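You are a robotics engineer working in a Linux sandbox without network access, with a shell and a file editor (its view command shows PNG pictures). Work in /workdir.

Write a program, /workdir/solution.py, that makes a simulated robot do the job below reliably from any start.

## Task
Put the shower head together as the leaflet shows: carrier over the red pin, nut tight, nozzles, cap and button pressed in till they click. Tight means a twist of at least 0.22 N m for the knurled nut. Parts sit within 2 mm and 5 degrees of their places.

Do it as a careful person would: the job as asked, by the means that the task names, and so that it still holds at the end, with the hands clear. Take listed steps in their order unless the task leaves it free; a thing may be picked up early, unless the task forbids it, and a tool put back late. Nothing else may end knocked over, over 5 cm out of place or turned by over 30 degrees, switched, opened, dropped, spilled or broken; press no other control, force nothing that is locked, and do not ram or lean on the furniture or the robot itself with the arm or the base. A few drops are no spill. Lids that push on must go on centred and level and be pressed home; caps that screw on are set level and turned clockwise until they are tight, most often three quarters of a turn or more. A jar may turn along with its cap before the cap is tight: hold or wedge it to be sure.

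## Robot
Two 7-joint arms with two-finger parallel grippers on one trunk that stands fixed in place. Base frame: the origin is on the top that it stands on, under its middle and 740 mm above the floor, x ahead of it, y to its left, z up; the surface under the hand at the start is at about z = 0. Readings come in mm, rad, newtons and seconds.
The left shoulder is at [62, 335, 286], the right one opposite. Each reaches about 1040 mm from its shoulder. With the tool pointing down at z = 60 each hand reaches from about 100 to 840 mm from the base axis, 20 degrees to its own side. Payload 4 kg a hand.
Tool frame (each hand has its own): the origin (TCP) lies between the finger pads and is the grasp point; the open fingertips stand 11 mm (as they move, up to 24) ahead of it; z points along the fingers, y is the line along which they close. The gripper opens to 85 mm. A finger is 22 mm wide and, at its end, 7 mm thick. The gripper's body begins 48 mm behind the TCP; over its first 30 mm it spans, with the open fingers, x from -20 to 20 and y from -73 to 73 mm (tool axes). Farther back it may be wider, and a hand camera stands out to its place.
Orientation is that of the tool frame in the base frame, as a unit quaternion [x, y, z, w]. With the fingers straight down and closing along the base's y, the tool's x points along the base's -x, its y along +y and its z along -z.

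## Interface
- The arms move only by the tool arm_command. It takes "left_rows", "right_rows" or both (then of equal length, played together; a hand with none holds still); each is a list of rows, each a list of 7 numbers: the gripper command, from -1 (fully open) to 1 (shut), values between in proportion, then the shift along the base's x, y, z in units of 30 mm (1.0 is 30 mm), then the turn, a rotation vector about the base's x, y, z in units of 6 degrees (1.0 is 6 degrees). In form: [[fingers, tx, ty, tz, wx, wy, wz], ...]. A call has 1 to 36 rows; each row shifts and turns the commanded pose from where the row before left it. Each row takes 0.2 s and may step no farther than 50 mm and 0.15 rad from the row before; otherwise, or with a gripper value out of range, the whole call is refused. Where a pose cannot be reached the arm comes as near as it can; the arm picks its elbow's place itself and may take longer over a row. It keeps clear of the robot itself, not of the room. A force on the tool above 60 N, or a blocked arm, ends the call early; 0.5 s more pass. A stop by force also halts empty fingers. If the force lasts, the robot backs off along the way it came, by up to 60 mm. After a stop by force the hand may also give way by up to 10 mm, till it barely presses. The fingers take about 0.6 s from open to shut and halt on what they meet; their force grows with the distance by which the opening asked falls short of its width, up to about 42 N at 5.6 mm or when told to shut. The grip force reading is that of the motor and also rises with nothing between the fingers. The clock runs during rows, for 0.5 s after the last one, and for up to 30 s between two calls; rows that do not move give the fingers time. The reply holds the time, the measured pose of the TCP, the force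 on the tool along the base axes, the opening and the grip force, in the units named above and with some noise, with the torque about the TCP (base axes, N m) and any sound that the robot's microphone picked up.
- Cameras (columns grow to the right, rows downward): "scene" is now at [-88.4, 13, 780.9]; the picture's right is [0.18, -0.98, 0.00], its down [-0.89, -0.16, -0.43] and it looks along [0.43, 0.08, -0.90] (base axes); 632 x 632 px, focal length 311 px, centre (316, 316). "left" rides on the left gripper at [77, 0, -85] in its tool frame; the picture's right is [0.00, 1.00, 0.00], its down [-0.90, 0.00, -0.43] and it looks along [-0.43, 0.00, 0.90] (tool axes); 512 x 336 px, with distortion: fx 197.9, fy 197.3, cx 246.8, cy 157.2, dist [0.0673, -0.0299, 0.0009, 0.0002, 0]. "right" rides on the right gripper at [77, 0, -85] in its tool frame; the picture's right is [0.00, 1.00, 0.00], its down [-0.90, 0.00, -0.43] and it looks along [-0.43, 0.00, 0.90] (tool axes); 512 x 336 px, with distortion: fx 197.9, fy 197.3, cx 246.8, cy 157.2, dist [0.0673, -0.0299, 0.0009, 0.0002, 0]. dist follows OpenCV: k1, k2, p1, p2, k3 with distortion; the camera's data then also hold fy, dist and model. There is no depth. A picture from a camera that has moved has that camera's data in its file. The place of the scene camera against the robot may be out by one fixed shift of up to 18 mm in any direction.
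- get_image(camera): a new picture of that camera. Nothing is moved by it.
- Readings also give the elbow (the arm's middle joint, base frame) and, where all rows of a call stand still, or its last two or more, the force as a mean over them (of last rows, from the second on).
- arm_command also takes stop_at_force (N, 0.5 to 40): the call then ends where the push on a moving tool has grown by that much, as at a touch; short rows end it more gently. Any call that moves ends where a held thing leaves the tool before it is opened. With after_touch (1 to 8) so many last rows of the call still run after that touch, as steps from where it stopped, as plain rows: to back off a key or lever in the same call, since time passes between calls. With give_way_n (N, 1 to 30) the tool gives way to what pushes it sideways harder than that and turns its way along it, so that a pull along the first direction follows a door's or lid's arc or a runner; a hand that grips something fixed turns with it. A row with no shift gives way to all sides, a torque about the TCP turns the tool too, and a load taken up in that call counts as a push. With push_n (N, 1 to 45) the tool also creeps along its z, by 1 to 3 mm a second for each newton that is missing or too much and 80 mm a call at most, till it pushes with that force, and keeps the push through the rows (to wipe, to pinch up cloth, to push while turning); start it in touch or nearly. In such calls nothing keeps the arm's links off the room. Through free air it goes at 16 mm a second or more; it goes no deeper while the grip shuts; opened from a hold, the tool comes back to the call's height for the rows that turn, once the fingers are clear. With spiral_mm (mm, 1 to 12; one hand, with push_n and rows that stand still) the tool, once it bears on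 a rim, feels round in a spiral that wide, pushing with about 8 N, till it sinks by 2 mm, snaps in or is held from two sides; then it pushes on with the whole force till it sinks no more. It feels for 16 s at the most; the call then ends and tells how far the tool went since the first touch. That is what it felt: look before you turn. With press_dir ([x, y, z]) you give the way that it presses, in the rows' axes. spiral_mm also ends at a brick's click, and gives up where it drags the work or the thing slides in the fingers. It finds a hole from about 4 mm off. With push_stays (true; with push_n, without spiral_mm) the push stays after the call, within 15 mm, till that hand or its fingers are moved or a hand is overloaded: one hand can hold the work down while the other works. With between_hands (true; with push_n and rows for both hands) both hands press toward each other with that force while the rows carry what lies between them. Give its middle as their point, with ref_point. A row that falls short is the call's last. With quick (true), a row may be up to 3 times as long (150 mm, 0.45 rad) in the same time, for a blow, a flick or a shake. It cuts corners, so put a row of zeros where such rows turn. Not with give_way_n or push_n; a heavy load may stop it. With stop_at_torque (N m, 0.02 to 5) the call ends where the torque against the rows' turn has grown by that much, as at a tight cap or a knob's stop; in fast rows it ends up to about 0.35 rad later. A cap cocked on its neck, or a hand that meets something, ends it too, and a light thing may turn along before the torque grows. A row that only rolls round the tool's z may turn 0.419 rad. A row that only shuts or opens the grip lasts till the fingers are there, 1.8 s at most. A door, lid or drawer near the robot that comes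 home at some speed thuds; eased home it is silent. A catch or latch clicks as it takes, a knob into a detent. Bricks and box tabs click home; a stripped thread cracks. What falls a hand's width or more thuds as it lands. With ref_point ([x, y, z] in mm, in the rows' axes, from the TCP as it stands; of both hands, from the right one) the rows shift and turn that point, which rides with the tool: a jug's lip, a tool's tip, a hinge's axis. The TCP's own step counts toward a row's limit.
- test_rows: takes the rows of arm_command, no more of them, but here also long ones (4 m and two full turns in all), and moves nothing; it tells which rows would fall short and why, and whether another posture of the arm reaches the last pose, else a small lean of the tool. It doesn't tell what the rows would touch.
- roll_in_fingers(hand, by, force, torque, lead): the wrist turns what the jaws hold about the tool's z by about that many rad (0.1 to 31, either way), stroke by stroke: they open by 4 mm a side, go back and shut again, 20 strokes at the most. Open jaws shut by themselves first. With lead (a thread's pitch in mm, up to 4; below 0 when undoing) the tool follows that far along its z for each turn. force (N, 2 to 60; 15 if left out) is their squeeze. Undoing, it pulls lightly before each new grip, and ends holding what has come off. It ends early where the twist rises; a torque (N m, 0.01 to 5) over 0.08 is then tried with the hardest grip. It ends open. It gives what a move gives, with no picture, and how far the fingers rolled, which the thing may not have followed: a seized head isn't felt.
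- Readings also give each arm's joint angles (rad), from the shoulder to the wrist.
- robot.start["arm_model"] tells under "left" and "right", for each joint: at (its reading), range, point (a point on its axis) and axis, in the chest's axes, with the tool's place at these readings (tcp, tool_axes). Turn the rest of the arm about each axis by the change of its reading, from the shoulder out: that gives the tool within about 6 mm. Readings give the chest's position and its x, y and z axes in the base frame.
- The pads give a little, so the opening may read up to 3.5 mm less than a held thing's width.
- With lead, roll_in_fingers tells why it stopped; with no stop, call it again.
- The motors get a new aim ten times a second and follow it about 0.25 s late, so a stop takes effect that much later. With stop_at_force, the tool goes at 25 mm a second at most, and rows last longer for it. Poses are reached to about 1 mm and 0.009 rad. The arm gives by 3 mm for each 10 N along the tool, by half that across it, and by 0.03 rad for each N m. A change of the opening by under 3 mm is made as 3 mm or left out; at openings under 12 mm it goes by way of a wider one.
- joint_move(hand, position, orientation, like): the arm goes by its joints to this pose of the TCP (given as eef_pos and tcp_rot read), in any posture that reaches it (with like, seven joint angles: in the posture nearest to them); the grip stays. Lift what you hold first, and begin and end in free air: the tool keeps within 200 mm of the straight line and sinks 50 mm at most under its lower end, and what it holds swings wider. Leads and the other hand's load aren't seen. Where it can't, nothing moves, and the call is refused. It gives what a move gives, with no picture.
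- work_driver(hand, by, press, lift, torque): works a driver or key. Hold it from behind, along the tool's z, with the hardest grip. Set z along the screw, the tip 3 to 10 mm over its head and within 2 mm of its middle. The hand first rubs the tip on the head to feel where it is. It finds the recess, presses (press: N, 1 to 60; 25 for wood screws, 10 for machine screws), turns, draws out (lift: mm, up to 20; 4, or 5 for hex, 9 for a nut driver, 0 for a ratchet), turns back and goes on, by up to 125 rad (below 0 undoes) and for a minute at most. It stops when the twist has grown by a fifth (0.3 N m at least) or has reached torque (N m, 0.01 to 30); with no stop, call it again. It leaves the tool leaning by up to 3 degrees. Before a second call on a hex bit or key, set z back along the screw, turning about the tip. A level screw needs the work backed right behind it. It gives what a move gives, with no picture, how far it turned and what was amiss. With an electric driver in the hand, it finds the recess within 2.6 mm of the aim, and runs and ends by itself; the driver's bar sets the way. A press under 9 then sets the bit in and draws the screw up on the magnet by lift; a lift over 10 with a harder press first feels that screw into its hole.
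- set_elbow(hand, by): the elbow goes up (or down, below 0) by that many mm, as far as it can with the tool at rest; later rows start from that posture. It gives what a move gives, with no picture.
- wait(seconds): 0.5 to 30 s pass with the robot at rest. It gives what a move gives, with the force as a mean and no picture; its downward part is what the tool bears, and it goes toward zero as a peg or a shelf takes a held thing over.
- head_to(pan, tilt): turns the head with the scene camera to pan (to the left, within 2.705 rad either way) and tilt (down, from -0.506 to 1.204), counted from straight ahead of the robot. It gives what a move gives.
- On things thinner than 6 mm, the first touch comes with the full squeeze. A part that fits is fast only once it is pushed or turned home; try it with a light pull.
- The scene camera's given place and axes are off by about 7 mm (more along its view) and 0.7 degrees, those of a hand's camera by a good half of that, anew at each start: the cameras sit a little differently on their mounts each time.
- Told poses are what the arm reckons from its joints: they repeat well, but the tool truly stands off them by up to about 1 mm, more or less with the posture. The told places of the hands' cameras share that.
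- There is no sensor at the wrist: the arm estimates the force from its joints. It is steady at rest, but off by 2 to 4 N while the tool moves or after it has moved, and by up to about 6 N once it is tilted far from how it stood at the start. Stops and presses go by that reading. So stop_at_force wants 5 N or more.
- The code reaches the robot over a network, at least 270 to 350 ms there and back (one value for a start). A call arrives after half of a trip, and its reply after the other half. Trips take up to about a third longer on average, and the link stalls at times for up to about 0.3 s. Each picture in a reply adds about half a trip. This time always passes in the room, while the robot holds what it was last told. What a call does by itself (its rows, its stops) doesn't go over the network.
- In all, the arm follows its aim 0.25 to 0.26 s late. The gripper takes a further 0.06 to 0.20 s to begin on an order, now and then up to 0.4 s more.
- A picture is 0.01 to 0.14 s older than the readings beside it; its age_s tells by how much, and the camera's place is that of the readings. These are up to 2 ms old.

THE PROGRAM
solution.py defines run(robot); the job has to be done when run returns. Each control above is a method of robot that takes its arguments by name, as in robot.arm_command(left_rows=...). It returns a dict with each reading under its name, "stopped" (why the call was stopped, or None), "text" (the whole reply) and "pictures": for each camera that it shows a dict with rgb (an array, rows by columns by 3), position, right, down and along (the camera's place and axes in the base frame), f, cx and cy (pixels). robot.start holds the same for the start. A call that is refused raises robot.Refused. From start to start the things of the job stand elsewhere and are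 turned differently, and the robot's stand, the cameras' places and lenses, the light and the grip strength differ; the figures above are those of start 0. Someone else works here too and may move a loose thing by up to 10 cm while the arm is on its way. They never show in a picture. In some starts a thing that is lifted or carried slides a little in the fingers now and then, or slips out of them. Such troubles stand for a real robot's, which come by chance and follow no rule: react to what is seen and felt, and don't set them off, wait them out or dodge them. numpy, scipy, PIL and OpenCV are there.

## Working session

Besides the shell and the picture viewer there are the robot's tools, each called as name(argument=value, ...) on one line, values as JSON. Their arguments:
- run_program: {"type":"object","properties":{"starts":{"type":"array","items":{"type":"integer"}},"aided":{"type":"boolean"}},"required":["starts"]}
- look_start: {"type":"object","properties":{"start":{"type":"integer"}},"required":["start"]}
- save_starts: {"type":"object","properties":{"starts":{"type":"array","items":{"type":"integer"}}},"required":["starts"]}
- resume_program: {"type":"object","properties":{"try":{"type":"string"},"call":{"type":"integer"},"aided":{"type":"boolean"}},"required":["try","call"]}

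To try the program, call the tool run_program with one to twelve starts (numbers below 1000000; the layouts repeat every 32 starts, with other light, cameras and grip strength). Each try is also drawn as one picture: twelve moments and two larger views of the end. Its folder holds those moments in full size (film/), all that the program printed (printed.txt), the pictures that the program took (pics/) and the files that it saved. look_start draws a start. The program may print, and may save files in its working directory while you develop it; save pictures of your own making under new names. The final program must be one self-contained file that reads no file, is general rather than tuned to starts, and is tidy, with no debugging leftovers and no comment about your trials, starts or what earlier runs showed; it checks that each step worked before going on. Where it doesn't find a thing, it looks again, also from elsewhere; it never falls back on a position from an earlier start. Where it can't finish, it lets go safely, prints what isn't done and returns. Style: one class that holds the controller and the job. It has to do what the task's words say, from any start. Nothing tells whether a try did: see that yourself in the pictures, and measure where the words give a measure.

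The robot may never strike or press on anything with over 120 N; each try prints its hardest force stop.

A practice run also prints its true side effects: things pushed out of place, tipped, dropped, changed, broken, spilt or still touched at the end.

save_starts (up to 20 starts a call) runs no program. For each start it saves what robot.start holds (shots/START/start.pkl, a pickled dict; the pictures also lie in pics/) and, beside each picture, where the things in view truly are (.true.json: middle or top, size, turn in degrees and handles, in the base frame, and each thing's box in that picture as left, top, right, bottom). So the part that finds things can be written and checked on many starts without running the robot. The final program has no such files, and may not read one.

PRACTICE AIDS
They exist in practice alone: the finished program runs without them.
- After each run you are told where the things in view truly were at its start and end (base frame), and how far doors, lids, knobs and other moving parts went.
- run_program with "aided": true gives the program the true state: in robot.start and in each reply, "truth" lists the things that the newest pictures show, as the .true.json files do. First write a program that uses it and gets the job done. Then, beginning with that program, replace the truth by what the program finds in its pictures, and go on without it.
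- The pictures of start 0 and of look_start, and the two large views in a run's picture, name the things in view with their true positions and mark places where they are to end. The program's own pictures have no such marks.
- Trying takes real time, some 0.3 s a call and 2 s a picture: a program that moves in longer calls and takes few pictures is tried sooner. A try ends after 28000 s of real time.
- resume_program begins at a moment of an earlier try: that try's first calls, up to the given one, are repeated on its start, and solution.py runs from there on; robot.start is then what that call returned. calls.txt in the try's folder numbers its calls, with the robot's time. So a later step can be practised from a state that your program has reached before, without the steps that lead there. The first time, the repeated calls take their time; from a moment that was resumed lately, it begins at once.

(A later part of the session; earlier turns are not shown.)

run_program(starts=[4,6,8,9,10,13,14,3])

```text
start 4: the program ran to its end; ended at 695 s after 307 calls; force stops 0; side effects: none; picture: runs/031_start4/film.png
truly, at the start (base frame, mm): water filter middle [522.0, -91.0, 10.0], turned 58.0 degrees; flow limiter middle [119.0, -193.0, 7.0], turned 103.0 degrees; sealing ring middle [442.0, 219.0, 15.0], turned -101.0 degrees; nozzle carrier middle [209.0, 179.0, 11.0], turned 49.0 degrees; spray face middle [304.0, 415.0, 14.0], turned -168.0 degrees; rain nozzle middle [279.0, -200.0, 9.0], turned -48.0 degrees; jet nozzle middle [143.0, -139.0, 9.0], turned -164.0 degrees; rain nozzle middle [234.0, -302.0, 9.0], turned -2.0 degrees; jet nozzle middle [194.0, -90.0, 9.0], turned -96.0 degrees; rain nozzle middle [254.0, -115.0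, 9.0], turned -84.0 degrees; jet nozzle middle [322.0, -265.0, 9.0], turned -161.0 degrees; knurled nut middle [285.0, -335.0, 6.0], turned 11.0 degrees; trim cap middle [442.0, 57.0, 7.0], turned 51.0 degrees; mode button middle [512.0, -140.0, 8.0], turned -170.0 degrees; ring rest middle [442.0, 219.0, 6.0], turned -101.0 degrees; leaflet middle [660.0, -30.0, 133.0], turned -92.0 degrees
truly, at the end (base frame, mm): spray face middle [315.0, 1.0, 54.0], turned 150.0 degrees; rain nozzle middle [280.0, 21.0, 58.0], turned -92.0 degrees; jet nozzle middle [280.0, -19.0, 58.0], turned 134.0 degrees; rain nozzle middle [314.0, -40.0, 58.0], turned 73.0 degrees; jet nozzle middle [315.0, 40.0, 58.0], turned -99.0 degrees; rain nozzle middle [349.0, 20.0, 58.0], turned -40.0 degrees; jet nozzle middle [349.0, -20.0, 58.0], turned 139.0 degrees; knurled nut middle [315.0, 0.0, 74.0], turned 15.0 degrees; trim cap middle [315.0, 0.0, 81.0], turned 96.0 degrees; mode button middle [433.0, 0.0, 40.0], turned -63.0 degrees
[690s c305] The shower head is put together.
sim 695s calls 307 pics 45 cpu 23s

start 6: the program ran to its end; ended at 811 s after 367 calls; force stops 0; side effects: none; picture: runs/031_start6/film.png
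truly, at the start (base frame, mm): water filter middle [473.0, 22.0, 10.0], turned 66.0 degrees; flow limiter middle [463.0, -192.0, 7.0], turned -31.0 degrees; sealing ring middle [434.0, 300.0, 15.0], turned -94.0 degrees; nozzle carrier middle [263.0, 307.0, 11.0], turned -96.0 degrees; spray face middle [365.0, 489.0, 14.0], turned -71.0 degrees; rain nozzle middle [87.0, 59.0, 9.0], turned -171.0 degrees; jet nozzle middle [171.0, 48.0, 9.0], turned 116.0 degrees; rain nozzle middle [245.0, -164.0, 9.0], turned 170.0 degrees; jet nozzle middle [380.0, -173.0, 9.0], turned -154.0 degrees; rain nozzle middle [166.0, -226.0, 9.0], turned 0.0 degrees; jet nozzle middle [377.0, -274.0, 9.0], turned 7.0 degrees; knurled nut middle [316.0, -117.0, 6.0], turned -137.0 degrees; trim cap middle [415.0, -76.0, 7.0], turned 41.0 degrees; mode button middle [438.0, 146.0, 8.0], turned -12.0 degrees; leaflet middle [658.0, 226.0, 133.0], turned -93.0 degrees; ring rest middle [434.0, 300.0, 6.0], turned -94.0 degrees
truly, at the end (base frame, mm): nozzle carrier middle [315.0, 99.0, 57.0], turned -90.0 degrees; spray face middle [314.0, 100.0, 54.0], turned -90.0 degrees; rain nozzle middle [349.0, 119.0, 58.0], turned -102.0 degrees; jet nozzle middle [280.0, 79.0, 58.0], turned 131.0 degrees; rain nozzle middle [315.0, 59.0, 58.0], turned 100.0 degrees; jet nozzle middle [315.0, 139.0, 58.0], turned -155.0 degrees; rain nozzle middle [280.0, 119.0, 58.0], turned 74.0 degrees; jet nozzle middle [349.0, 79.0, 58.0], turned -53.0 degrees; knurled nut middle [315.0, 100.0, 74.0], turned 140.0 degrees; trim cap middle [315.0, 100.0, 81.0], turned 72.0 degrees; mode button middle [433.0, 100.0, 40.0], turned 48.0 degrees
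[361s c176] rain nozzle: it slipped out of the fingers
[731s c321] cap: the fingers did not get the cap
[806s c365] The shower head is put together.
sim 811s calls 367 pics 58 cpu 37s

start 8: the program ran to its end; ended at 805 s after 411 calls; force stops 0; side effects: none; picture: runs/031_start8/film.png
truly, at the start (base frame, mm): water filter middle [494.0, -128.0, 10.0], turned -79.0 degrees; flow limiter middle [286.0, -29.0, 7.0], turned 43.0 degrees; sealing ring middle [776.0, -69.0, 15.0], turned -172.0 degrees; nozzle carrier middle [783.0, 114.0, 11.0], turned -152.0 degrees; spray face middle [1004.0, -14.0, 14.0], turned -93.0 degrees; rain nozzle middle [329.0, -4.0, 9.0], turned -91.0 degrees; jet nozzle middle [620.0, 155.0, 9.0], turned 114.0 degrees; rain nozzle middle [206.0, -45.0, 9.0], turned 163.0 degrees; jet nozzle middle [325.0, 142.0, 9.0], turned 40.0 degrees; rain nozzle middle [429.0, -22.0, 9.0], turned -56.0 degrees; jet nozzle middle [441.0, -108.0, 9.0], turned -2.0 degrees; knurled nut middle [483.0, 149.0, 6.0], turned 63.0 degrees; trim cap middle [409.0, 36.0, 7.0], turned -19.0 degrees; mode button middle [323.0, 199.0, 8.0], turned 33.0 degrees; leaflet middle [672.0, -284.0, 133.0], turned -175.0 degrees
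truly, at the end (base frame, mm): spray face middle [599.0, 35.0, 54.0], turned 60.0 degrees; rain nozzle middle [619.0, 70.0, 58.0], turned -151.0 degrees; jet nozzle middle [639.0, 35.0, 58.0], turned 114.0 degrees; rain nozzle middle [559.0, 35.0, 58.0], turned 103.0 degrees; jet nozzle middle [579.0, 0.0, 58.0], turned -20.0 degrees; rain nozzle middle [619.0, 0.0, 58.0], turned 19.0 degrees; jet nozzle middle [579.0, 70.0, 58.0], turned 119.0 degrees; knurled nut middle [600.0, 35.0, 74.0], turned 8.0 degrees; trim cap middle [600.0, 35.0, 82.0], turned -20.0 degrees; mode button middle [600.0, -83.0, 40.0], turned 36.0 degrees
[110s c37] filter: the filter has moved
[188s c87] ring: it slipped out of the fingers
[799s c409] The shower head is put together.
sim 805s calls 411 pics 61 cpu 36s

start 9: the program ran to its end; ended at 735 s after 346 calls; force stops 0; side effects: none; picture: runs/031_start9/film.png
truly, at the start (base frame, mm): water filter middle [222.0, -73.0, 10.0], turned -173.0 degrees; flow limiter middle [427.0, -167.0, 7.0], turned 159.0 degrees; sealing ring middle [451.0, 234.0, 15.0], turned -100.0 degrees; nozzle carrier middle [252.0, 415.0, 11.0], turned -177.0 degrees; spray face middle [477.0, 414.0, 14.0], turned 165.0 degrees; rain nozzle middle [172.0, -345.0, 9.0], turned 89.0 degrees; jet nozzle middle [256.0, 225.0, 9.0], turned -163.0 degrees; rain nozzle middle [260.0, -198.0, 9.0], turned -143.0 degrees; jet nozzle middle [510.0, -2.0, 9.0], turned -105.0 degrees; rain nozzle middle [147.0, 165.0, 9.0], turned -140.0 degrees; jet nozzle middle [353.0, -180.0, 9.0], turned 152.0 degrees; knurled nut middle [169.0, -97.0, 6.0], turned 32.0 degrees; trim cap middle [337.0, -351.0, 7.0], turned -110.0 degrees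; mode button middle [133.0, -193.0, 8.0], turned -86.0 degrees; ring rest middle [451.0, 234.0, 6.0], turned -100.0 degrees; leaflet middle [679.0, 27.0, 133.0], turned -82.0 degrees
truly, at the end (base frame, mm): spray face middle [314.0, 49.0, 54.0], turned 150.0 degrees; rain nozzle middle [280.0, 70.0, 58.0], turned 105.0 degrees; jet nozzle middle [280.0, 30.0, 58.0], turned -118.0 degrees; rain nozzle middle [314.0, 10.0, 58.0], turned -24.0 degrees; jet nozzle middle [315.0, 90.0, 58.0], turned -15.0 degrees; rain nozzle middle [349.0, 69.0, 58.0], turned -95.0 degrees; jet nozzle middle [349.0, 29.0, 58.0], turned 93.0 degrees; knurled nut middle [315.0, 50.0, 74.0], turned -20.0 degrees; trim cap middle [315.0, 50.0, 81.0], turned -49.0 degrees; mode button middle [433.0, 50.0, 40.0], turned -57.0 degrees
[730s c344] The shower head is put together.
sim 734s calls 346 pics 48 cpu 26s

start 10: the program ran to its end; ended at 645 s after 307 calls; force stops 0; side effects: none; picture: runs/031_start10/film.png
truly, at the start (base frame, mm): water filter middle [433.0, 154.0, 10.0], turned -101.0 degrees; flow limiter middle [262.0, -175.0, 7.0], turned 18.0 degrees; sealing ring middle [398.0, 277.0, 15.0], turned -128.0 degrees; nozzle carrier middle [208.0, 292.0, 11.0], turned -167.0 degrees; spray face middle [325.0, 499.0, 14.0], turned -143.0 degrees; rain nozzle middle [161.0, -53.0, 9.0], turned 47.0 degrees; jet nozzle middle [137.0, 101.0, 9.0], turned 161.0 degrees; rain nozzle middle [128.0, 55.0, 9.0], turned 89.0 degrees; jet nozzle middle [264.0, -55.0, 9.0], turned 112.0 degrees; rain nozzle middle [467.0, 6.0, 9.0], turned 11.0 degrees; jet nozzle middle [405.0, -118.0, 9.0], turned 176.0 degrees; knurled nut middle [228.0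, -124.0, 6.0], turned 32.0 degrees; trim cap middle [399.0, -7.0, 7.0], turned -143.0 degrees; mode button middle [301.0, -192.0, 8.0], turned -136.0 degrees; ring rest middle [398.0, 277.0, 6.0], turned -128.0 degrees; leaflet middle [624.0, 70.0, 133.0], turned -94.0 degrees
truly, at the end (base frame, mm): spray face middle [265.0, 100.0, 54.0], turned 150.0 degrees; rain nozzle middle [265.0, 60.0, 58.0], turned -13.0 degrees; jet nozzle middle [231.0, 80.0, 58.0], turned 148.0 degrees; rain nozzle middle [300.0, 120.0, 58.0], turned 88.0 degrees; jet nozzle middle [265.0, 140.0, 58.0], turned 113.0 degrees; rain nozzle middle [231.0, 120.0, 58.0], turned -109.0 degrees; jet nozzle middle [300.0, 80.0, 58.0], turned 116.0 degrees; knurled nut middle [265.0, 100.0, 74.0], turned 4.0 degrees; trim cap middle [265.0, 100.0, 81.0], turned -144.0 degrees; mode button middle [383.0, 100.0, 40.0], turned -119.0 degrees
[641s c305] The shower head is put together.
sim 645s calls 307 pics 45 cpu 23s

start 13: the program ran to its end; ended at 662 s after 315 calls; force stops 0; side effects: none; picture: runs/031_start13/film.png
truly, at the start (base frame, mm): water filter middle [464.0, -36.0, 10.0], turned -161.0 degrees; flow limiter middle [467.0, -103.0, 7.0], turned -176.0 degrees; sealing ring middle [462.0, 221.0, 15.0], turned -92.0 degrees; nozzle carrier middle [160.0, 150.0, 11.0], turned 137.0 degrees; spray face middle [256.0, 381.0, 14.0], turned -99.0 degrees; rain nozzle middle [263.0, -277.0, 9.0], turned 46.0 degrees; jet nozzle middle [259.0, -116.0, 9.0], turned -75.0 degrees; rain nozzle middle [398.0, -147.0, 9.0], turned 156.0 degrees; jet nozzle middle [373.0, -78.0, 9.0], turned -122.0 degrees; rain nozzle middle [507.0, 105.0, 9.0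], turned -47.0 degrees; jet nozzle middle [537.0, -88.0, 9.0], turned 66.0 degrees; knurled nut middle [290.0, -335.0, 6.0], turned -177.0 degrees; trim cap middle [291.0, -169.0, 7.0], turned -107.0 degrees; mode button middle [355.0, -216.0, 8.0], turned 147.0 degrees; leaflet middle [670.0, -30.0, 133.0], turned -88.0 degrees; ring rest middle [462.0, 221.0, 6.0], turned -92.0 degrees
truly, at the end (base frame, mm): spray face middle [316.0, 49.0, 54.0], turned -90.0 degrees; rain nozzle middle [316.0, 10.0, 58.0], turned 122.0 degrees; jet nozzle middle [315.0, 90.0, 58.0], turned -75.0 degrees; rain nozzle middle [281.0, 69.0, 58.0], turned 97.0 degrees; jet nozzle middle [281.0, 29.0, 58.0], turned 178.0 degrees; rain nozzle middle [350.0, 70.0, 58.0], turned -17.0 degrees; jet nozzle middle [350.0, 30.0, 58.0], turned 126.0 degrees; knurled nut middle [315.0, 50.0, 74.0], turned -161.0 degrees; trim cap middle [315.0, 50.0, 81.0], turned -92.0 degrees; mode button middle [433.0, 50.0, 40.0], turned 162.0 degrees
[438s c230] spray face: the fingers did not get the spray face
[658s c313] The shower head is put together.
sim 662s calls 315 pics 46 cpu 24s

start 14: the program ran to its end; ended at 677 s after 319 calls; force stops 0; side effects: none; picture: runs/031_start14/film.png
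truly, at the start (base frame, mm): water filter middle [155.0, -60.0, 10.0], turned -16.0 degrees; flow limiter middle [395.0, 50.0, 7.0], turned 41.0 degrees; sealing ring middle [445.0, 358.0, 15.0], turned -104.0 degrees; nozzle carrier middle [227.0, 294.0, 11.0], turned -37.0 degrees; spray face middle [247.0, 531.0, 14.0], turned -129.0 degrees; rain nozzle middle [178.0, 118.0, 9.0], turned -49.0 degrees; jet nozzle middle [326.0, -274.0, 9.0], turned -143.0 degrees; rain nozzle middle [223.0, 15.0, 9.0], turned -118.0 degrees; jet nozzle middle [438.0, 44.0, 9.0], turned -79.0 degrees; rain nozzle middle [114.0, 70.0, 9.0], turned -68.0 degrees; jet nozzle middle [162.0, 64.0, 9.0], turned -31.0 degrees; knurled nut middle [438.0, -242.0, 6.0], turned -179.0 degrees; trim cap middle [306.0, -77.0, 7.0], turned 51.0 degrees; mode button middle [323.0, -9.0, 8.0], turned -5.0 degrees; leaflet middle [641.0, 251.0, 133.0], turned -90.0 degrees; ring rest middle [445.0, 358.0, 6.0], turned -104.0 degrees
truly, at the end (base frame, mm): nozzle carrier middle [315.0, 149.0, 57.0], turned -92.0 degrees; spray face middle [315.0, 150.0, 54.0], turned 148.0 degrees; rain nozzle middle [281.0, 170.0, 58.0], turned -111.0 degrees; jet nozzle middle [349.0, 128.0, 58.0], turned 157.0 degrees; rain nozzle middle [350.0, 168.0, 58.0], turned -15.0 degrees; jet nozzle middle [316.0, 189.0, 58.0], turned -80.0 degrees; rain nozzle middle [313.0, 109.0, 58.0], turned 153.0 degrees; jet nozzle middle [279.0, 130.0, 58.0], turned 87.0 degrees; knurled nut middle [315.0, 150.0, 74.0], turned 171.0 degrees; trim cap middle [315.0, 150.0, 82.0], turned 81.0 degrees; mode button middle [433.0, 150.0, 40.0], turned -3.0 degrees
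[672s c317] The shower head is put together.
sim 677s calls 319 pics 46 cpu 26s

start 3: the program ran to its end; ended at 688 s after 324 calls; force stops 0; side effects: none; picture: runs/031_start3/film.png
truly, at the start (base frame, mm): water filter middle [328.0, -161.0, 10.0], turned 84.0 degrees; flow limiter middle [447.0, -321.0, 7.0], turned 1.0 degrees; sealing ring middle [465.0, 202.0, 15.0], turned -83.0 degrees; nozzle carrier middle [251.0, 252.0, 11.0], turned -154.0 degrees; spray face middle [523.0, 397.0, 14.0], turned 132.0 degrees; rain nozzle middle [155.0, -167.0, 9.0], turned 141.0 degrees; jet nozzle middle [213.0, -53.0, 9.0], turned -132.0 degrees; rain nozzle middle [397.0, -70.0, 9.0], turned 84.0 degrees; jet nozzle middle [197.0, 95.0, 9.0], turned -158.0 degrees; rain nozzle middle [421.0, -208.0, 9.0], turned -43.0 degrees; jet nozzle middle [179.0, 0.0, 9.0], turned 76.0 degrees; knurled nut middle [344.0, -72.0, 6.0], turned -176.0 degrees; trim cap middle [464.0, -89.0, 7.0], turned -100.0 degrees; mode button middle [299.0, -383.0, 8.0], turned -41.0 degrees; ring rest middle [465.0, 202.0, 6.0], turned -83.0 degrees; leaflet middle [681.0, -40.0, 133.0], turned -97.0 degrees
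truly, at the end (base frame, mm): spray face middle [314.0, 50.0, 54.0], turned 30.0 degrees; rain nozzle middle [315.0, 11.0, 58.0], turned -144.0 degrees; jet nozzle middle [314.0, 91.0, 58.0], turned -28.0 degrees; rain nozzle middle [349.0, 71.0, 58.0], turned -125.0 degrees; jet nozzle middle [280.0, 31.0, 58.0], turned 142.0 degrees; rain nozzle middle [280.0, 71.0, 58.0], turned -103.0 degrees; jet nozzle middle [349.0, 31.0, 58.0], turned 16.0 degrees; knurled nut middle [315.0, 50.0, 74.0], turned -138.0 degrees; trim cap middle [315.0, 50.0, 81.0], turned -101.0 degrees; mode button middle [433.0, 50.0, 40.0], turned 5.0 degrees
[683s c322] The shower head is put together.
sim 688s calls 324 pics 47 cpu 27s
```

```bash
cd /workdir; W=400 python3 dev/summ.py 031_ | sed -e 's/\] \[#[0-9]*/,/g'
```

```text
== 031_start10
filt mark0.235/?
rain mark0.058/? snap
rain mark0.054/? snap
rain mark0.056/? snap
jet mark0.038/? snap
jet mark0.052/? snap
jet mark0.045/? snap
nut mark0.549/? roll16.7 roll2.35T
butt PRE snap <The shower head is put together.> arcs2
== 031_start13
filt mark0.309/?
rain mark0.096/? snap
rain mark0.093/? snap
rain mark0.084/? snap
jet mark0.06/? snap
jet mark0.061/? z6.1 SPIRAL snap
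jet mark0.069/? z5.8 SPIRAL snap
spra <fingers did not get the spray face>
nut mark0.459/? roll16.4 roll2.49T
butt PRE snap <The shower head is put together.> arcs1
== 031_start14
filt mark0.257/?
rain mark0.099/? snap
rain mark0.098/? snap
rain PUT mark0.117/? snap
jet mark0.067/? snap
jet mark0.072/? snap
jet mark0.073/? snap
nut mark0.551/? roll16.7 roll2.07T
butt PRE snap <The shower head is put together.> arcs2
== 031_start3
filt mark0.307/?
rain mark0.127/? snap
rain mark0.126/? snap
rain mark0.107/? snap
jet mark0.078/? snap
jet mark0.068/? snap
jet mark0.077/? snap
nut mark0.423/? roll16.4 roll2.49T
butt PUT PRE snap <The shower head is put together.> arcs2
== 031_start4
filt mark0.153/?
rain mark0.117/? snap
rain mark0.065/? snap
rain mark0.065/? snap
jet mark0.048/? snap
jet mark0.044/? snap
jet mark0.048/? snap
nut mark0.455/? roll16.4 roll2.49T
butt PRE snap <The shower head is put together.> arcs2
== 031_start6
filt mark0.311/?
rain PUT mark0.09/? snap
rain mark0.116/? snap
rain mark0.119/? thud LEFT <it slipped out of the fingers> [#0 1.02 z8 t0/None, 1.00 z8 t0/None] mark0.109/? z2.4 snap
jet mark0.077/? z5.8 SPIRAL snap
jet mark0.075/? snap
jet mark0.079/? snap
nut mark0.535/? roll16.4 roll2.49T
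cap <fingers did not get the cap> PRE snap
butt z1.7 PRE snap <The shower head is put together.> arcs5
== 031_start8
filt <filter has moved> mark0.254/?
ring LEFT <it slipped out of the fingers> [#0 0.92 z15 t2/None] PUT [#1 0.94 z3 t0/None]
rain mark0.051/? snap
rain mark0.058/? snap
rain mark0.049/? snap
jet mark0.044/? snap
jet mark0.047/? snap
jet mark0.043/? snap
spra PUT REF REF REF REF REF REF REF REF REF REF REF REF
nut mark0.356/? roll15.5 roll3.35T
butt PRE snap <The shower head is put together.> arcs4
== 031_start9
filt mark0.199/?
rain mark0.118/? snap
rain PUT mark0.066/? snap
rain mark0.062/? snap
jet mark0.045/? snap
jet mark0.075/? snap
jet mark0.082/? snap
nut mark0.457/? roll16.4 roll2.49T
butt PRE snap <The shower head is put together.> arcs2
```

```bash
cd /workdir && for r in runs/031_* runs/026_*; do echo -n "${r:5} "; awk '/^insert carrier/,/^do_step rain/' $r/log.txt | grep -E " fit" | tail -3 | tr -s ' ' | tr '\n' ';' | sed 's/ fit//g' | cut -c1-200; echo -n " FACE"; awk '/^check_seat spray/,/^do_step nut/' $r/log.txt | grep -E " fit" | tr -s ' '; done; awk '/^do_step spray/,/^do_step nut/' runs/031_start8/log.txt | grep -vE "seen|fit|look" | cut -c1-150 | head -60
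```

```text
031_start10  [ 0.21 -0.12 -0.2 0.32 -0.32 -0.1 ] q0.81; [ 0.09 -0.58 0.07 -0.21 -0.5 -0.27] q0.87; [ 0.04 -0.57 0. 0. 0. -0.29] q0.90;
 FACE fit [ 0.09 0.19 0.03 -0.07 0.22 0.15] q0.79
031_start13  [ 0.16 -0.25 0.28 -0.24 -0.22 0.21] q0.87; [ 0.62 -0.72 0.07 0.03 -0.38 -0.11] q0.93; [ 0.6 -0.72 0. 0. 0. -0.05] q0.93;
 FACE fit [-0.18 -0.55 -0.06 -0.14 0.09 -0.01] q0.77
031_start14  [ 0.38 0.34 -0.48 -0.15 0.31 0.24] q0.87; [ 0.43 0.01 -0.09 -0.55 0.2 0.53] q0.88; [0.49 0.04 0. 0. 0. 0.46] q0.87;
 FACE fit [-0.03 -0.53 -0.11 -0.03 0.08 -2.6 ] q0.78
031_start3  [ 0.23 -0.06 -0.18 -0.39 0.12 -0.19] q0.88; [-0.62 -0.44 -0.26 -0.51 -0.37 -0. ] q0.94; [-0.63 -0.26 0. 0. 0. -0.05] q0.94;
 FACE fit [-0.31 -0.26 -0.09 -0.02 0.12 0.16] q0.80
031_start4  [ 1.32 0.13 -0.46 0.31 -0.09 -0.28] q0.78; [-0.31 0.23 -0.4 0.8 0.47 -0.07] q0.95; [-0.17 0.03 0. 0. 0. -0.07] q0.94;
 FACE fit [-0.1 -0.25 0.33 -0.21 -0. 0.15] q0.76
031_start6  [ 0.37 -0.9 -1.07 -0.28 -0.13 -0.06] q0.85; [-0.66 -0.35 -0.45 -0.44 0.39 -0.03] q0.95; [-0.6 -0.14 0. 0. 0. 0.01] q0.93;
 FACE fit [ 0.06 0.02 -0.29 0.04 0.05 0.01] q0.77
031_start8  [ 0.4 -0.23 -0.38 -0.11 0.13 -0.15] q0.92; [-0.23 -0.67 -0.95 -0.65 0.26 0.08] q0.89; [ 0.14 -0.38 0. 0. 0. 0.09] q0.84;
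 FACE fit [-0.02 0.49 -0.13 -0.08 0.15 0.21] q0.76
031_start9  [ 1.01 0.26 -0.87 0.1 -0.29 0.19] q0.85; [-0.56 -0.68 -0.4 -0.64 0.63 -0.05] q0.96; [-0.44 -0.47 0. 0. 0. -0. ] q0.96;
 FACE fit [ 0.13 -0.26 0.25 0.06 -0.02 0.18] q0.74
026_start1  [-0.32 -0.64 -0.4 0.07 0.25 -0.05] q0.85; [-0.54 0.78 -0.39 0.72 0.48 -0.08] q0.93; [-0.37 0.74 0. 0. 0. 0.07] q0.90;
 FACE fit [ 0.02 0.39 -0.14 -0.12 0.02 -0.34] q0.77
026_start12  [-0.55 -0.14 -0.65 0. -0.07 0.02] q0.86; [-0.33 -0.56 0. -0.35 -0.43 0.07] q0.92; [-0.36 -0.5 0. 0. 0. 0.01] q0.93;
 FACE fit [-0.1 0.27 0.15 0.05 -0.04 0.35] q0.74
026_start15  [ 0.67 0.3 -0.55 -0.09 -0.27 -0.11] q0.88; [-0.12 -0.47 -0.96 0.7 0.29 0.06] q0.93; [ 0.04 -0.9 0. 0. 0. 0.06] q0.90;
 FACE fit [-0.28 0.56 0.07 0.22 0.28 -0.23] q0.82
026_start37  [ 0.1 -0.18 -0.76 -0.43 -0.16 -0.16] q0.90; [ 0.04 -0.09 -0.48 -0.4 0.55 0.26] q0.95; [0.22 0.07 0. 0. 0. 0.33] q0.92;
 FACE fit [ 0.81 -1.03 0.25 -0.01 -0. 0.06] q0.80
026_start5  [ 0.16 -0.3 -0.65 -0.42 0.33 -0.18] q0.85; [-0.26 -0.26 -0.59 -0.78 -0.06 0.12] q0.94; [-0.09 -0.01 0. 0. 0. 0.03] q0.88;
 FACE fit [ 0.19 -0.23 0.04 0.07 0.12 -0.13] q0.73
026_start7  [-0.13 -0.02 -0.05 0.08 -0.03 0.11] q0.82; [-0.35 0.72 -0.74 0.45 0.18 -0.19] q0.94; [-0.14 0.45 0. 0. 0. -0.14] q0.93;
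 FACE fit [-0.62 0.45 -0.2 0.16 -0.14 -0.09] q0.79
do_step spray face
pick spray face
park
  c294 512s l arm_c  [579.6   0.2 142.2 -29.7   0.1] F [ 0  0 -3] w 24.5    err [ -1.2   0.5 -17.8]
  c295 515s l joint  [500.  330.2 600.2   0.1  39.9] F [1 0 0] w 24.5 q [-0.  -0.1  0.   1.2 -0.   1.3  0. ]  
  c296 517s r arm_c  [ 500.1 -329.7  599.4   -0.1   40.2] F [0 1 0] w 48.8   
  c297 522s r joint  [868.1 -51.7 134.8  15.5  61. ] F [-2 -1  0] w 48.8 q [ 0.4  1.  -0.   1.3 -0.3 -0.3  0.3]  
  c299 525s r arm_c  [867.  -43.3 134.3  11.9  61. ] F [ 0 -1 -2] w 48.8    err [-0.2 -0.8 -0.7]
  c300 527s r arm_c  [987.4 -18.2  64.4  11.9  61. ] F [-1  0 -2] w 48.8    err [-0.1 -0.2  0.4]
  c301 530s r arm_c {'stop_at_force': 14} [987.1 -18.6  42.1  11.7  61. ] F [ 0 -1 -2] w 48.8    err [-0.4 -0.6  0.1]
  c302 531s r arm_c  [987.4 -18.4  42.1  11.7  61. ] F [-1  0 -2] w 34.9   
  c303 533s r arm_c  [987.  -17.9  67.1  11.7  61. ] F [ 0 -1 -3] w 34.9    err [-0.5  0.1  0.1]
  c304 535s r arm_c  [866.6 -42.5 135.2  11.8  61. ] F [ 0  0 -2] w 34.9    err [-0.6  0.   0.2]
put_down
    arc 0.4
  c306 541s r joint  [397.5 287.9 251.   -0.8  30. ] F [ 0 -1 -3] w 34.9 q [ 1.1  0.6  0.1  1.3  0.1  0.7 -1.1]  
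    arc 0.12
  c307 544s r joint  [234.9 220.4 188.7 -12.5  22.3] F [ 2  1 -1] w 34.9 q [ 1.5  0.7  0.   1.2  0.4  1.2 -1.8]  
  c308 joint_move REFUSED it found no way there; nothing moved
  c309 546s r joint  [185.4 181.2 202.8 -22.1  36. ] F [ 0  0 -2] w 34.9 q [ 1.7  0.8  0.1  1.2  0.5  1.4 -2.2]  
  c310 joint_move REFUSED it found no way there; nothing moved
  c311 548s r joint  [164.3 165.1 219.6 -29.7  44.1] F [1 0 0] w 34.9 q [ 1.8  0.8  0.1  1.2  0.6  1.6 -2.3]  
  c312 joint_move REFUSED it found no way there; nothing moved
  c313 joint_move REFUSED it found no way there; nothing moved
  c314 joint_move REFUSED it found no way there; nothing moved
  c315 joint_move REFUSED it found no way there; nothing moved
  c316 joint_move REFUSED it found no way there; nothing moved
  c317 joint_move REFUSED it found no way there; nothing moved
  c318 joint_move REFUSED it found no way there; nothing moved
  c319 552s r joint  [154.5 145.  226.7 -35.8  47.9] F [ 0  0 -1] w 34.9 q [ 1.8  0.8  0.   1.3  0.6  1.6 -2.5]  
  c320 joint_move REFUSED it found no way there; nothing moved
  c321 553s r joint  [149.5 135.8 230.3 -39.2  50.1] F [ 0  0 -1] w 34.9 q [ 1.8  0.8  0.1  1.3  0.6  1.6 -2.5]  
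  c322 joint_move REFUSED it found no way there; nothing moved
  c323 joint_move REFUSED it found no way there; nothing moved
    arc 0.25
  c324 563s r joint  [257.9  41.9 225.9  61.4  26.1] F [-1 -1 -1] w 34.9 q [ 1.1  0.7 -0.   1.3 -0.   1.7 -0. ]  
  c325 572s r joint  [391.   -0.4 135.1 152.7  61. ] F [ 1 -2 -4] w 34.9 q [ 0.3  1.1 -0.1  1.2 -0.7  1.7  2.5]  
  c326 574s r arm_c  [282.9  57.9  67.1 152.7  60.9] F [ 1 -3 -3] w 34.9    err [0.3 0.4 0. ]
  c327 575s r arm_c  [282.3  57.5  50.1 152.8  61. ] F [ 0 -3 -3] w 34.9    err [-0.3  0.   0. ]
  c328 576s r arm_c {'stop_at_force': 10} [282.6  57.6  44.1 152.4  61.1] F [-1 -4  3] w 34.9    err [-0.   0.1  2.3]
  c329 578s r arm_c  [282.6  57.6  43.9 152.3  61.2] F [ 0 -2 -2] w 47.9   
  c330 580s r arm_c  [283.   57.6  66.  152.3  61.2] F [ 1 -2 -3] w 47.9    err [ 0.4  0.1 -0.8]
  c331 582s r arm_c  [391.7  -0.4 134.  152.3  61. ] F [-1 -1 -4] w 47.9    err [ 0.4 -0.3 -1. ]
pick spray face
  c332 583s r arm_c  [391.2   0.1 134.1 152.4  60.9] F [-1 -1 -3] w 47.9   
  c333 591s r joint  [241.1  11.4 134.8  62.3   0.1] F [ 1  0 -1] w 47.9 q [ 1.1  0.4 -0.   2.   0.   0.8 -0. ]  
  c335 593s r arm_c  [267.8  64.2 134.1  62.2   0.3] F [ 0  0 -1] w 47.9    err [ 0.3  0.1 -0.9]
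  c336 594s r arm_c  [267.7  64.2  65.9  62.2   0.2] F [ 0  0 -1] w 47.9    err [ 0.2  0.1 -0.5]
  c337 596s r arm_c {'stop_at_force': 14} [267.7  63.9  43.8  62.2   0.2] F [ 0 -1 -1] w 47.9    err [ 0.2 -0.2 -0.6]
  c338 598s r arm_c  [267.8  64.1  44.1  62.2   0.2] F [ 1 -1 -1] w 34.9   
  c339 599s r arm_c  [267.4  63.6  69.5  62.3   0.1] F [ 0  0 -3] w 34.9    err [-0.1 -0.5  0.1]
  c340 601s r arm_c  [267.6  64.1 135.6  62.3   0.1] F [ 0  0 -3] w 34.9    err [0.1 0.  0.6]
insert spray face
  c341 604s r joint  [598.7  33.5 134.6  75.    0.1] F [ 0  0 -3] w 34.9 q [ 0.6  1.  -0.   0.9  0.   1.3  0.7]  
measure_hold
  c343 605s r arm_c  [598.4  33.7 134.7  75.    0. ] F [ 0  0 -3] w 34.9    err [-0.2  0.4 -0.3]
  c344 606s r arm_c  [598.7  33.1 110.1  75.    0.1] F [ 0  0 -1] w 34.9    err [ 0.1 -0.2  0. ]
  c345 607s r arm_c  [598.5  33.5 103.8  75.    0.2] F [ 0 -1 -1] w 34.9    err [-0.1  0.2 -0.3]
  c346 609s r arm_c {'stop_at_force': 11} [598.2  33.5  83.8  75.    0. ] F [ 0 -1  0] w 34.9    err [-0.4  0.2  0.2]
    height_over -0.30
```

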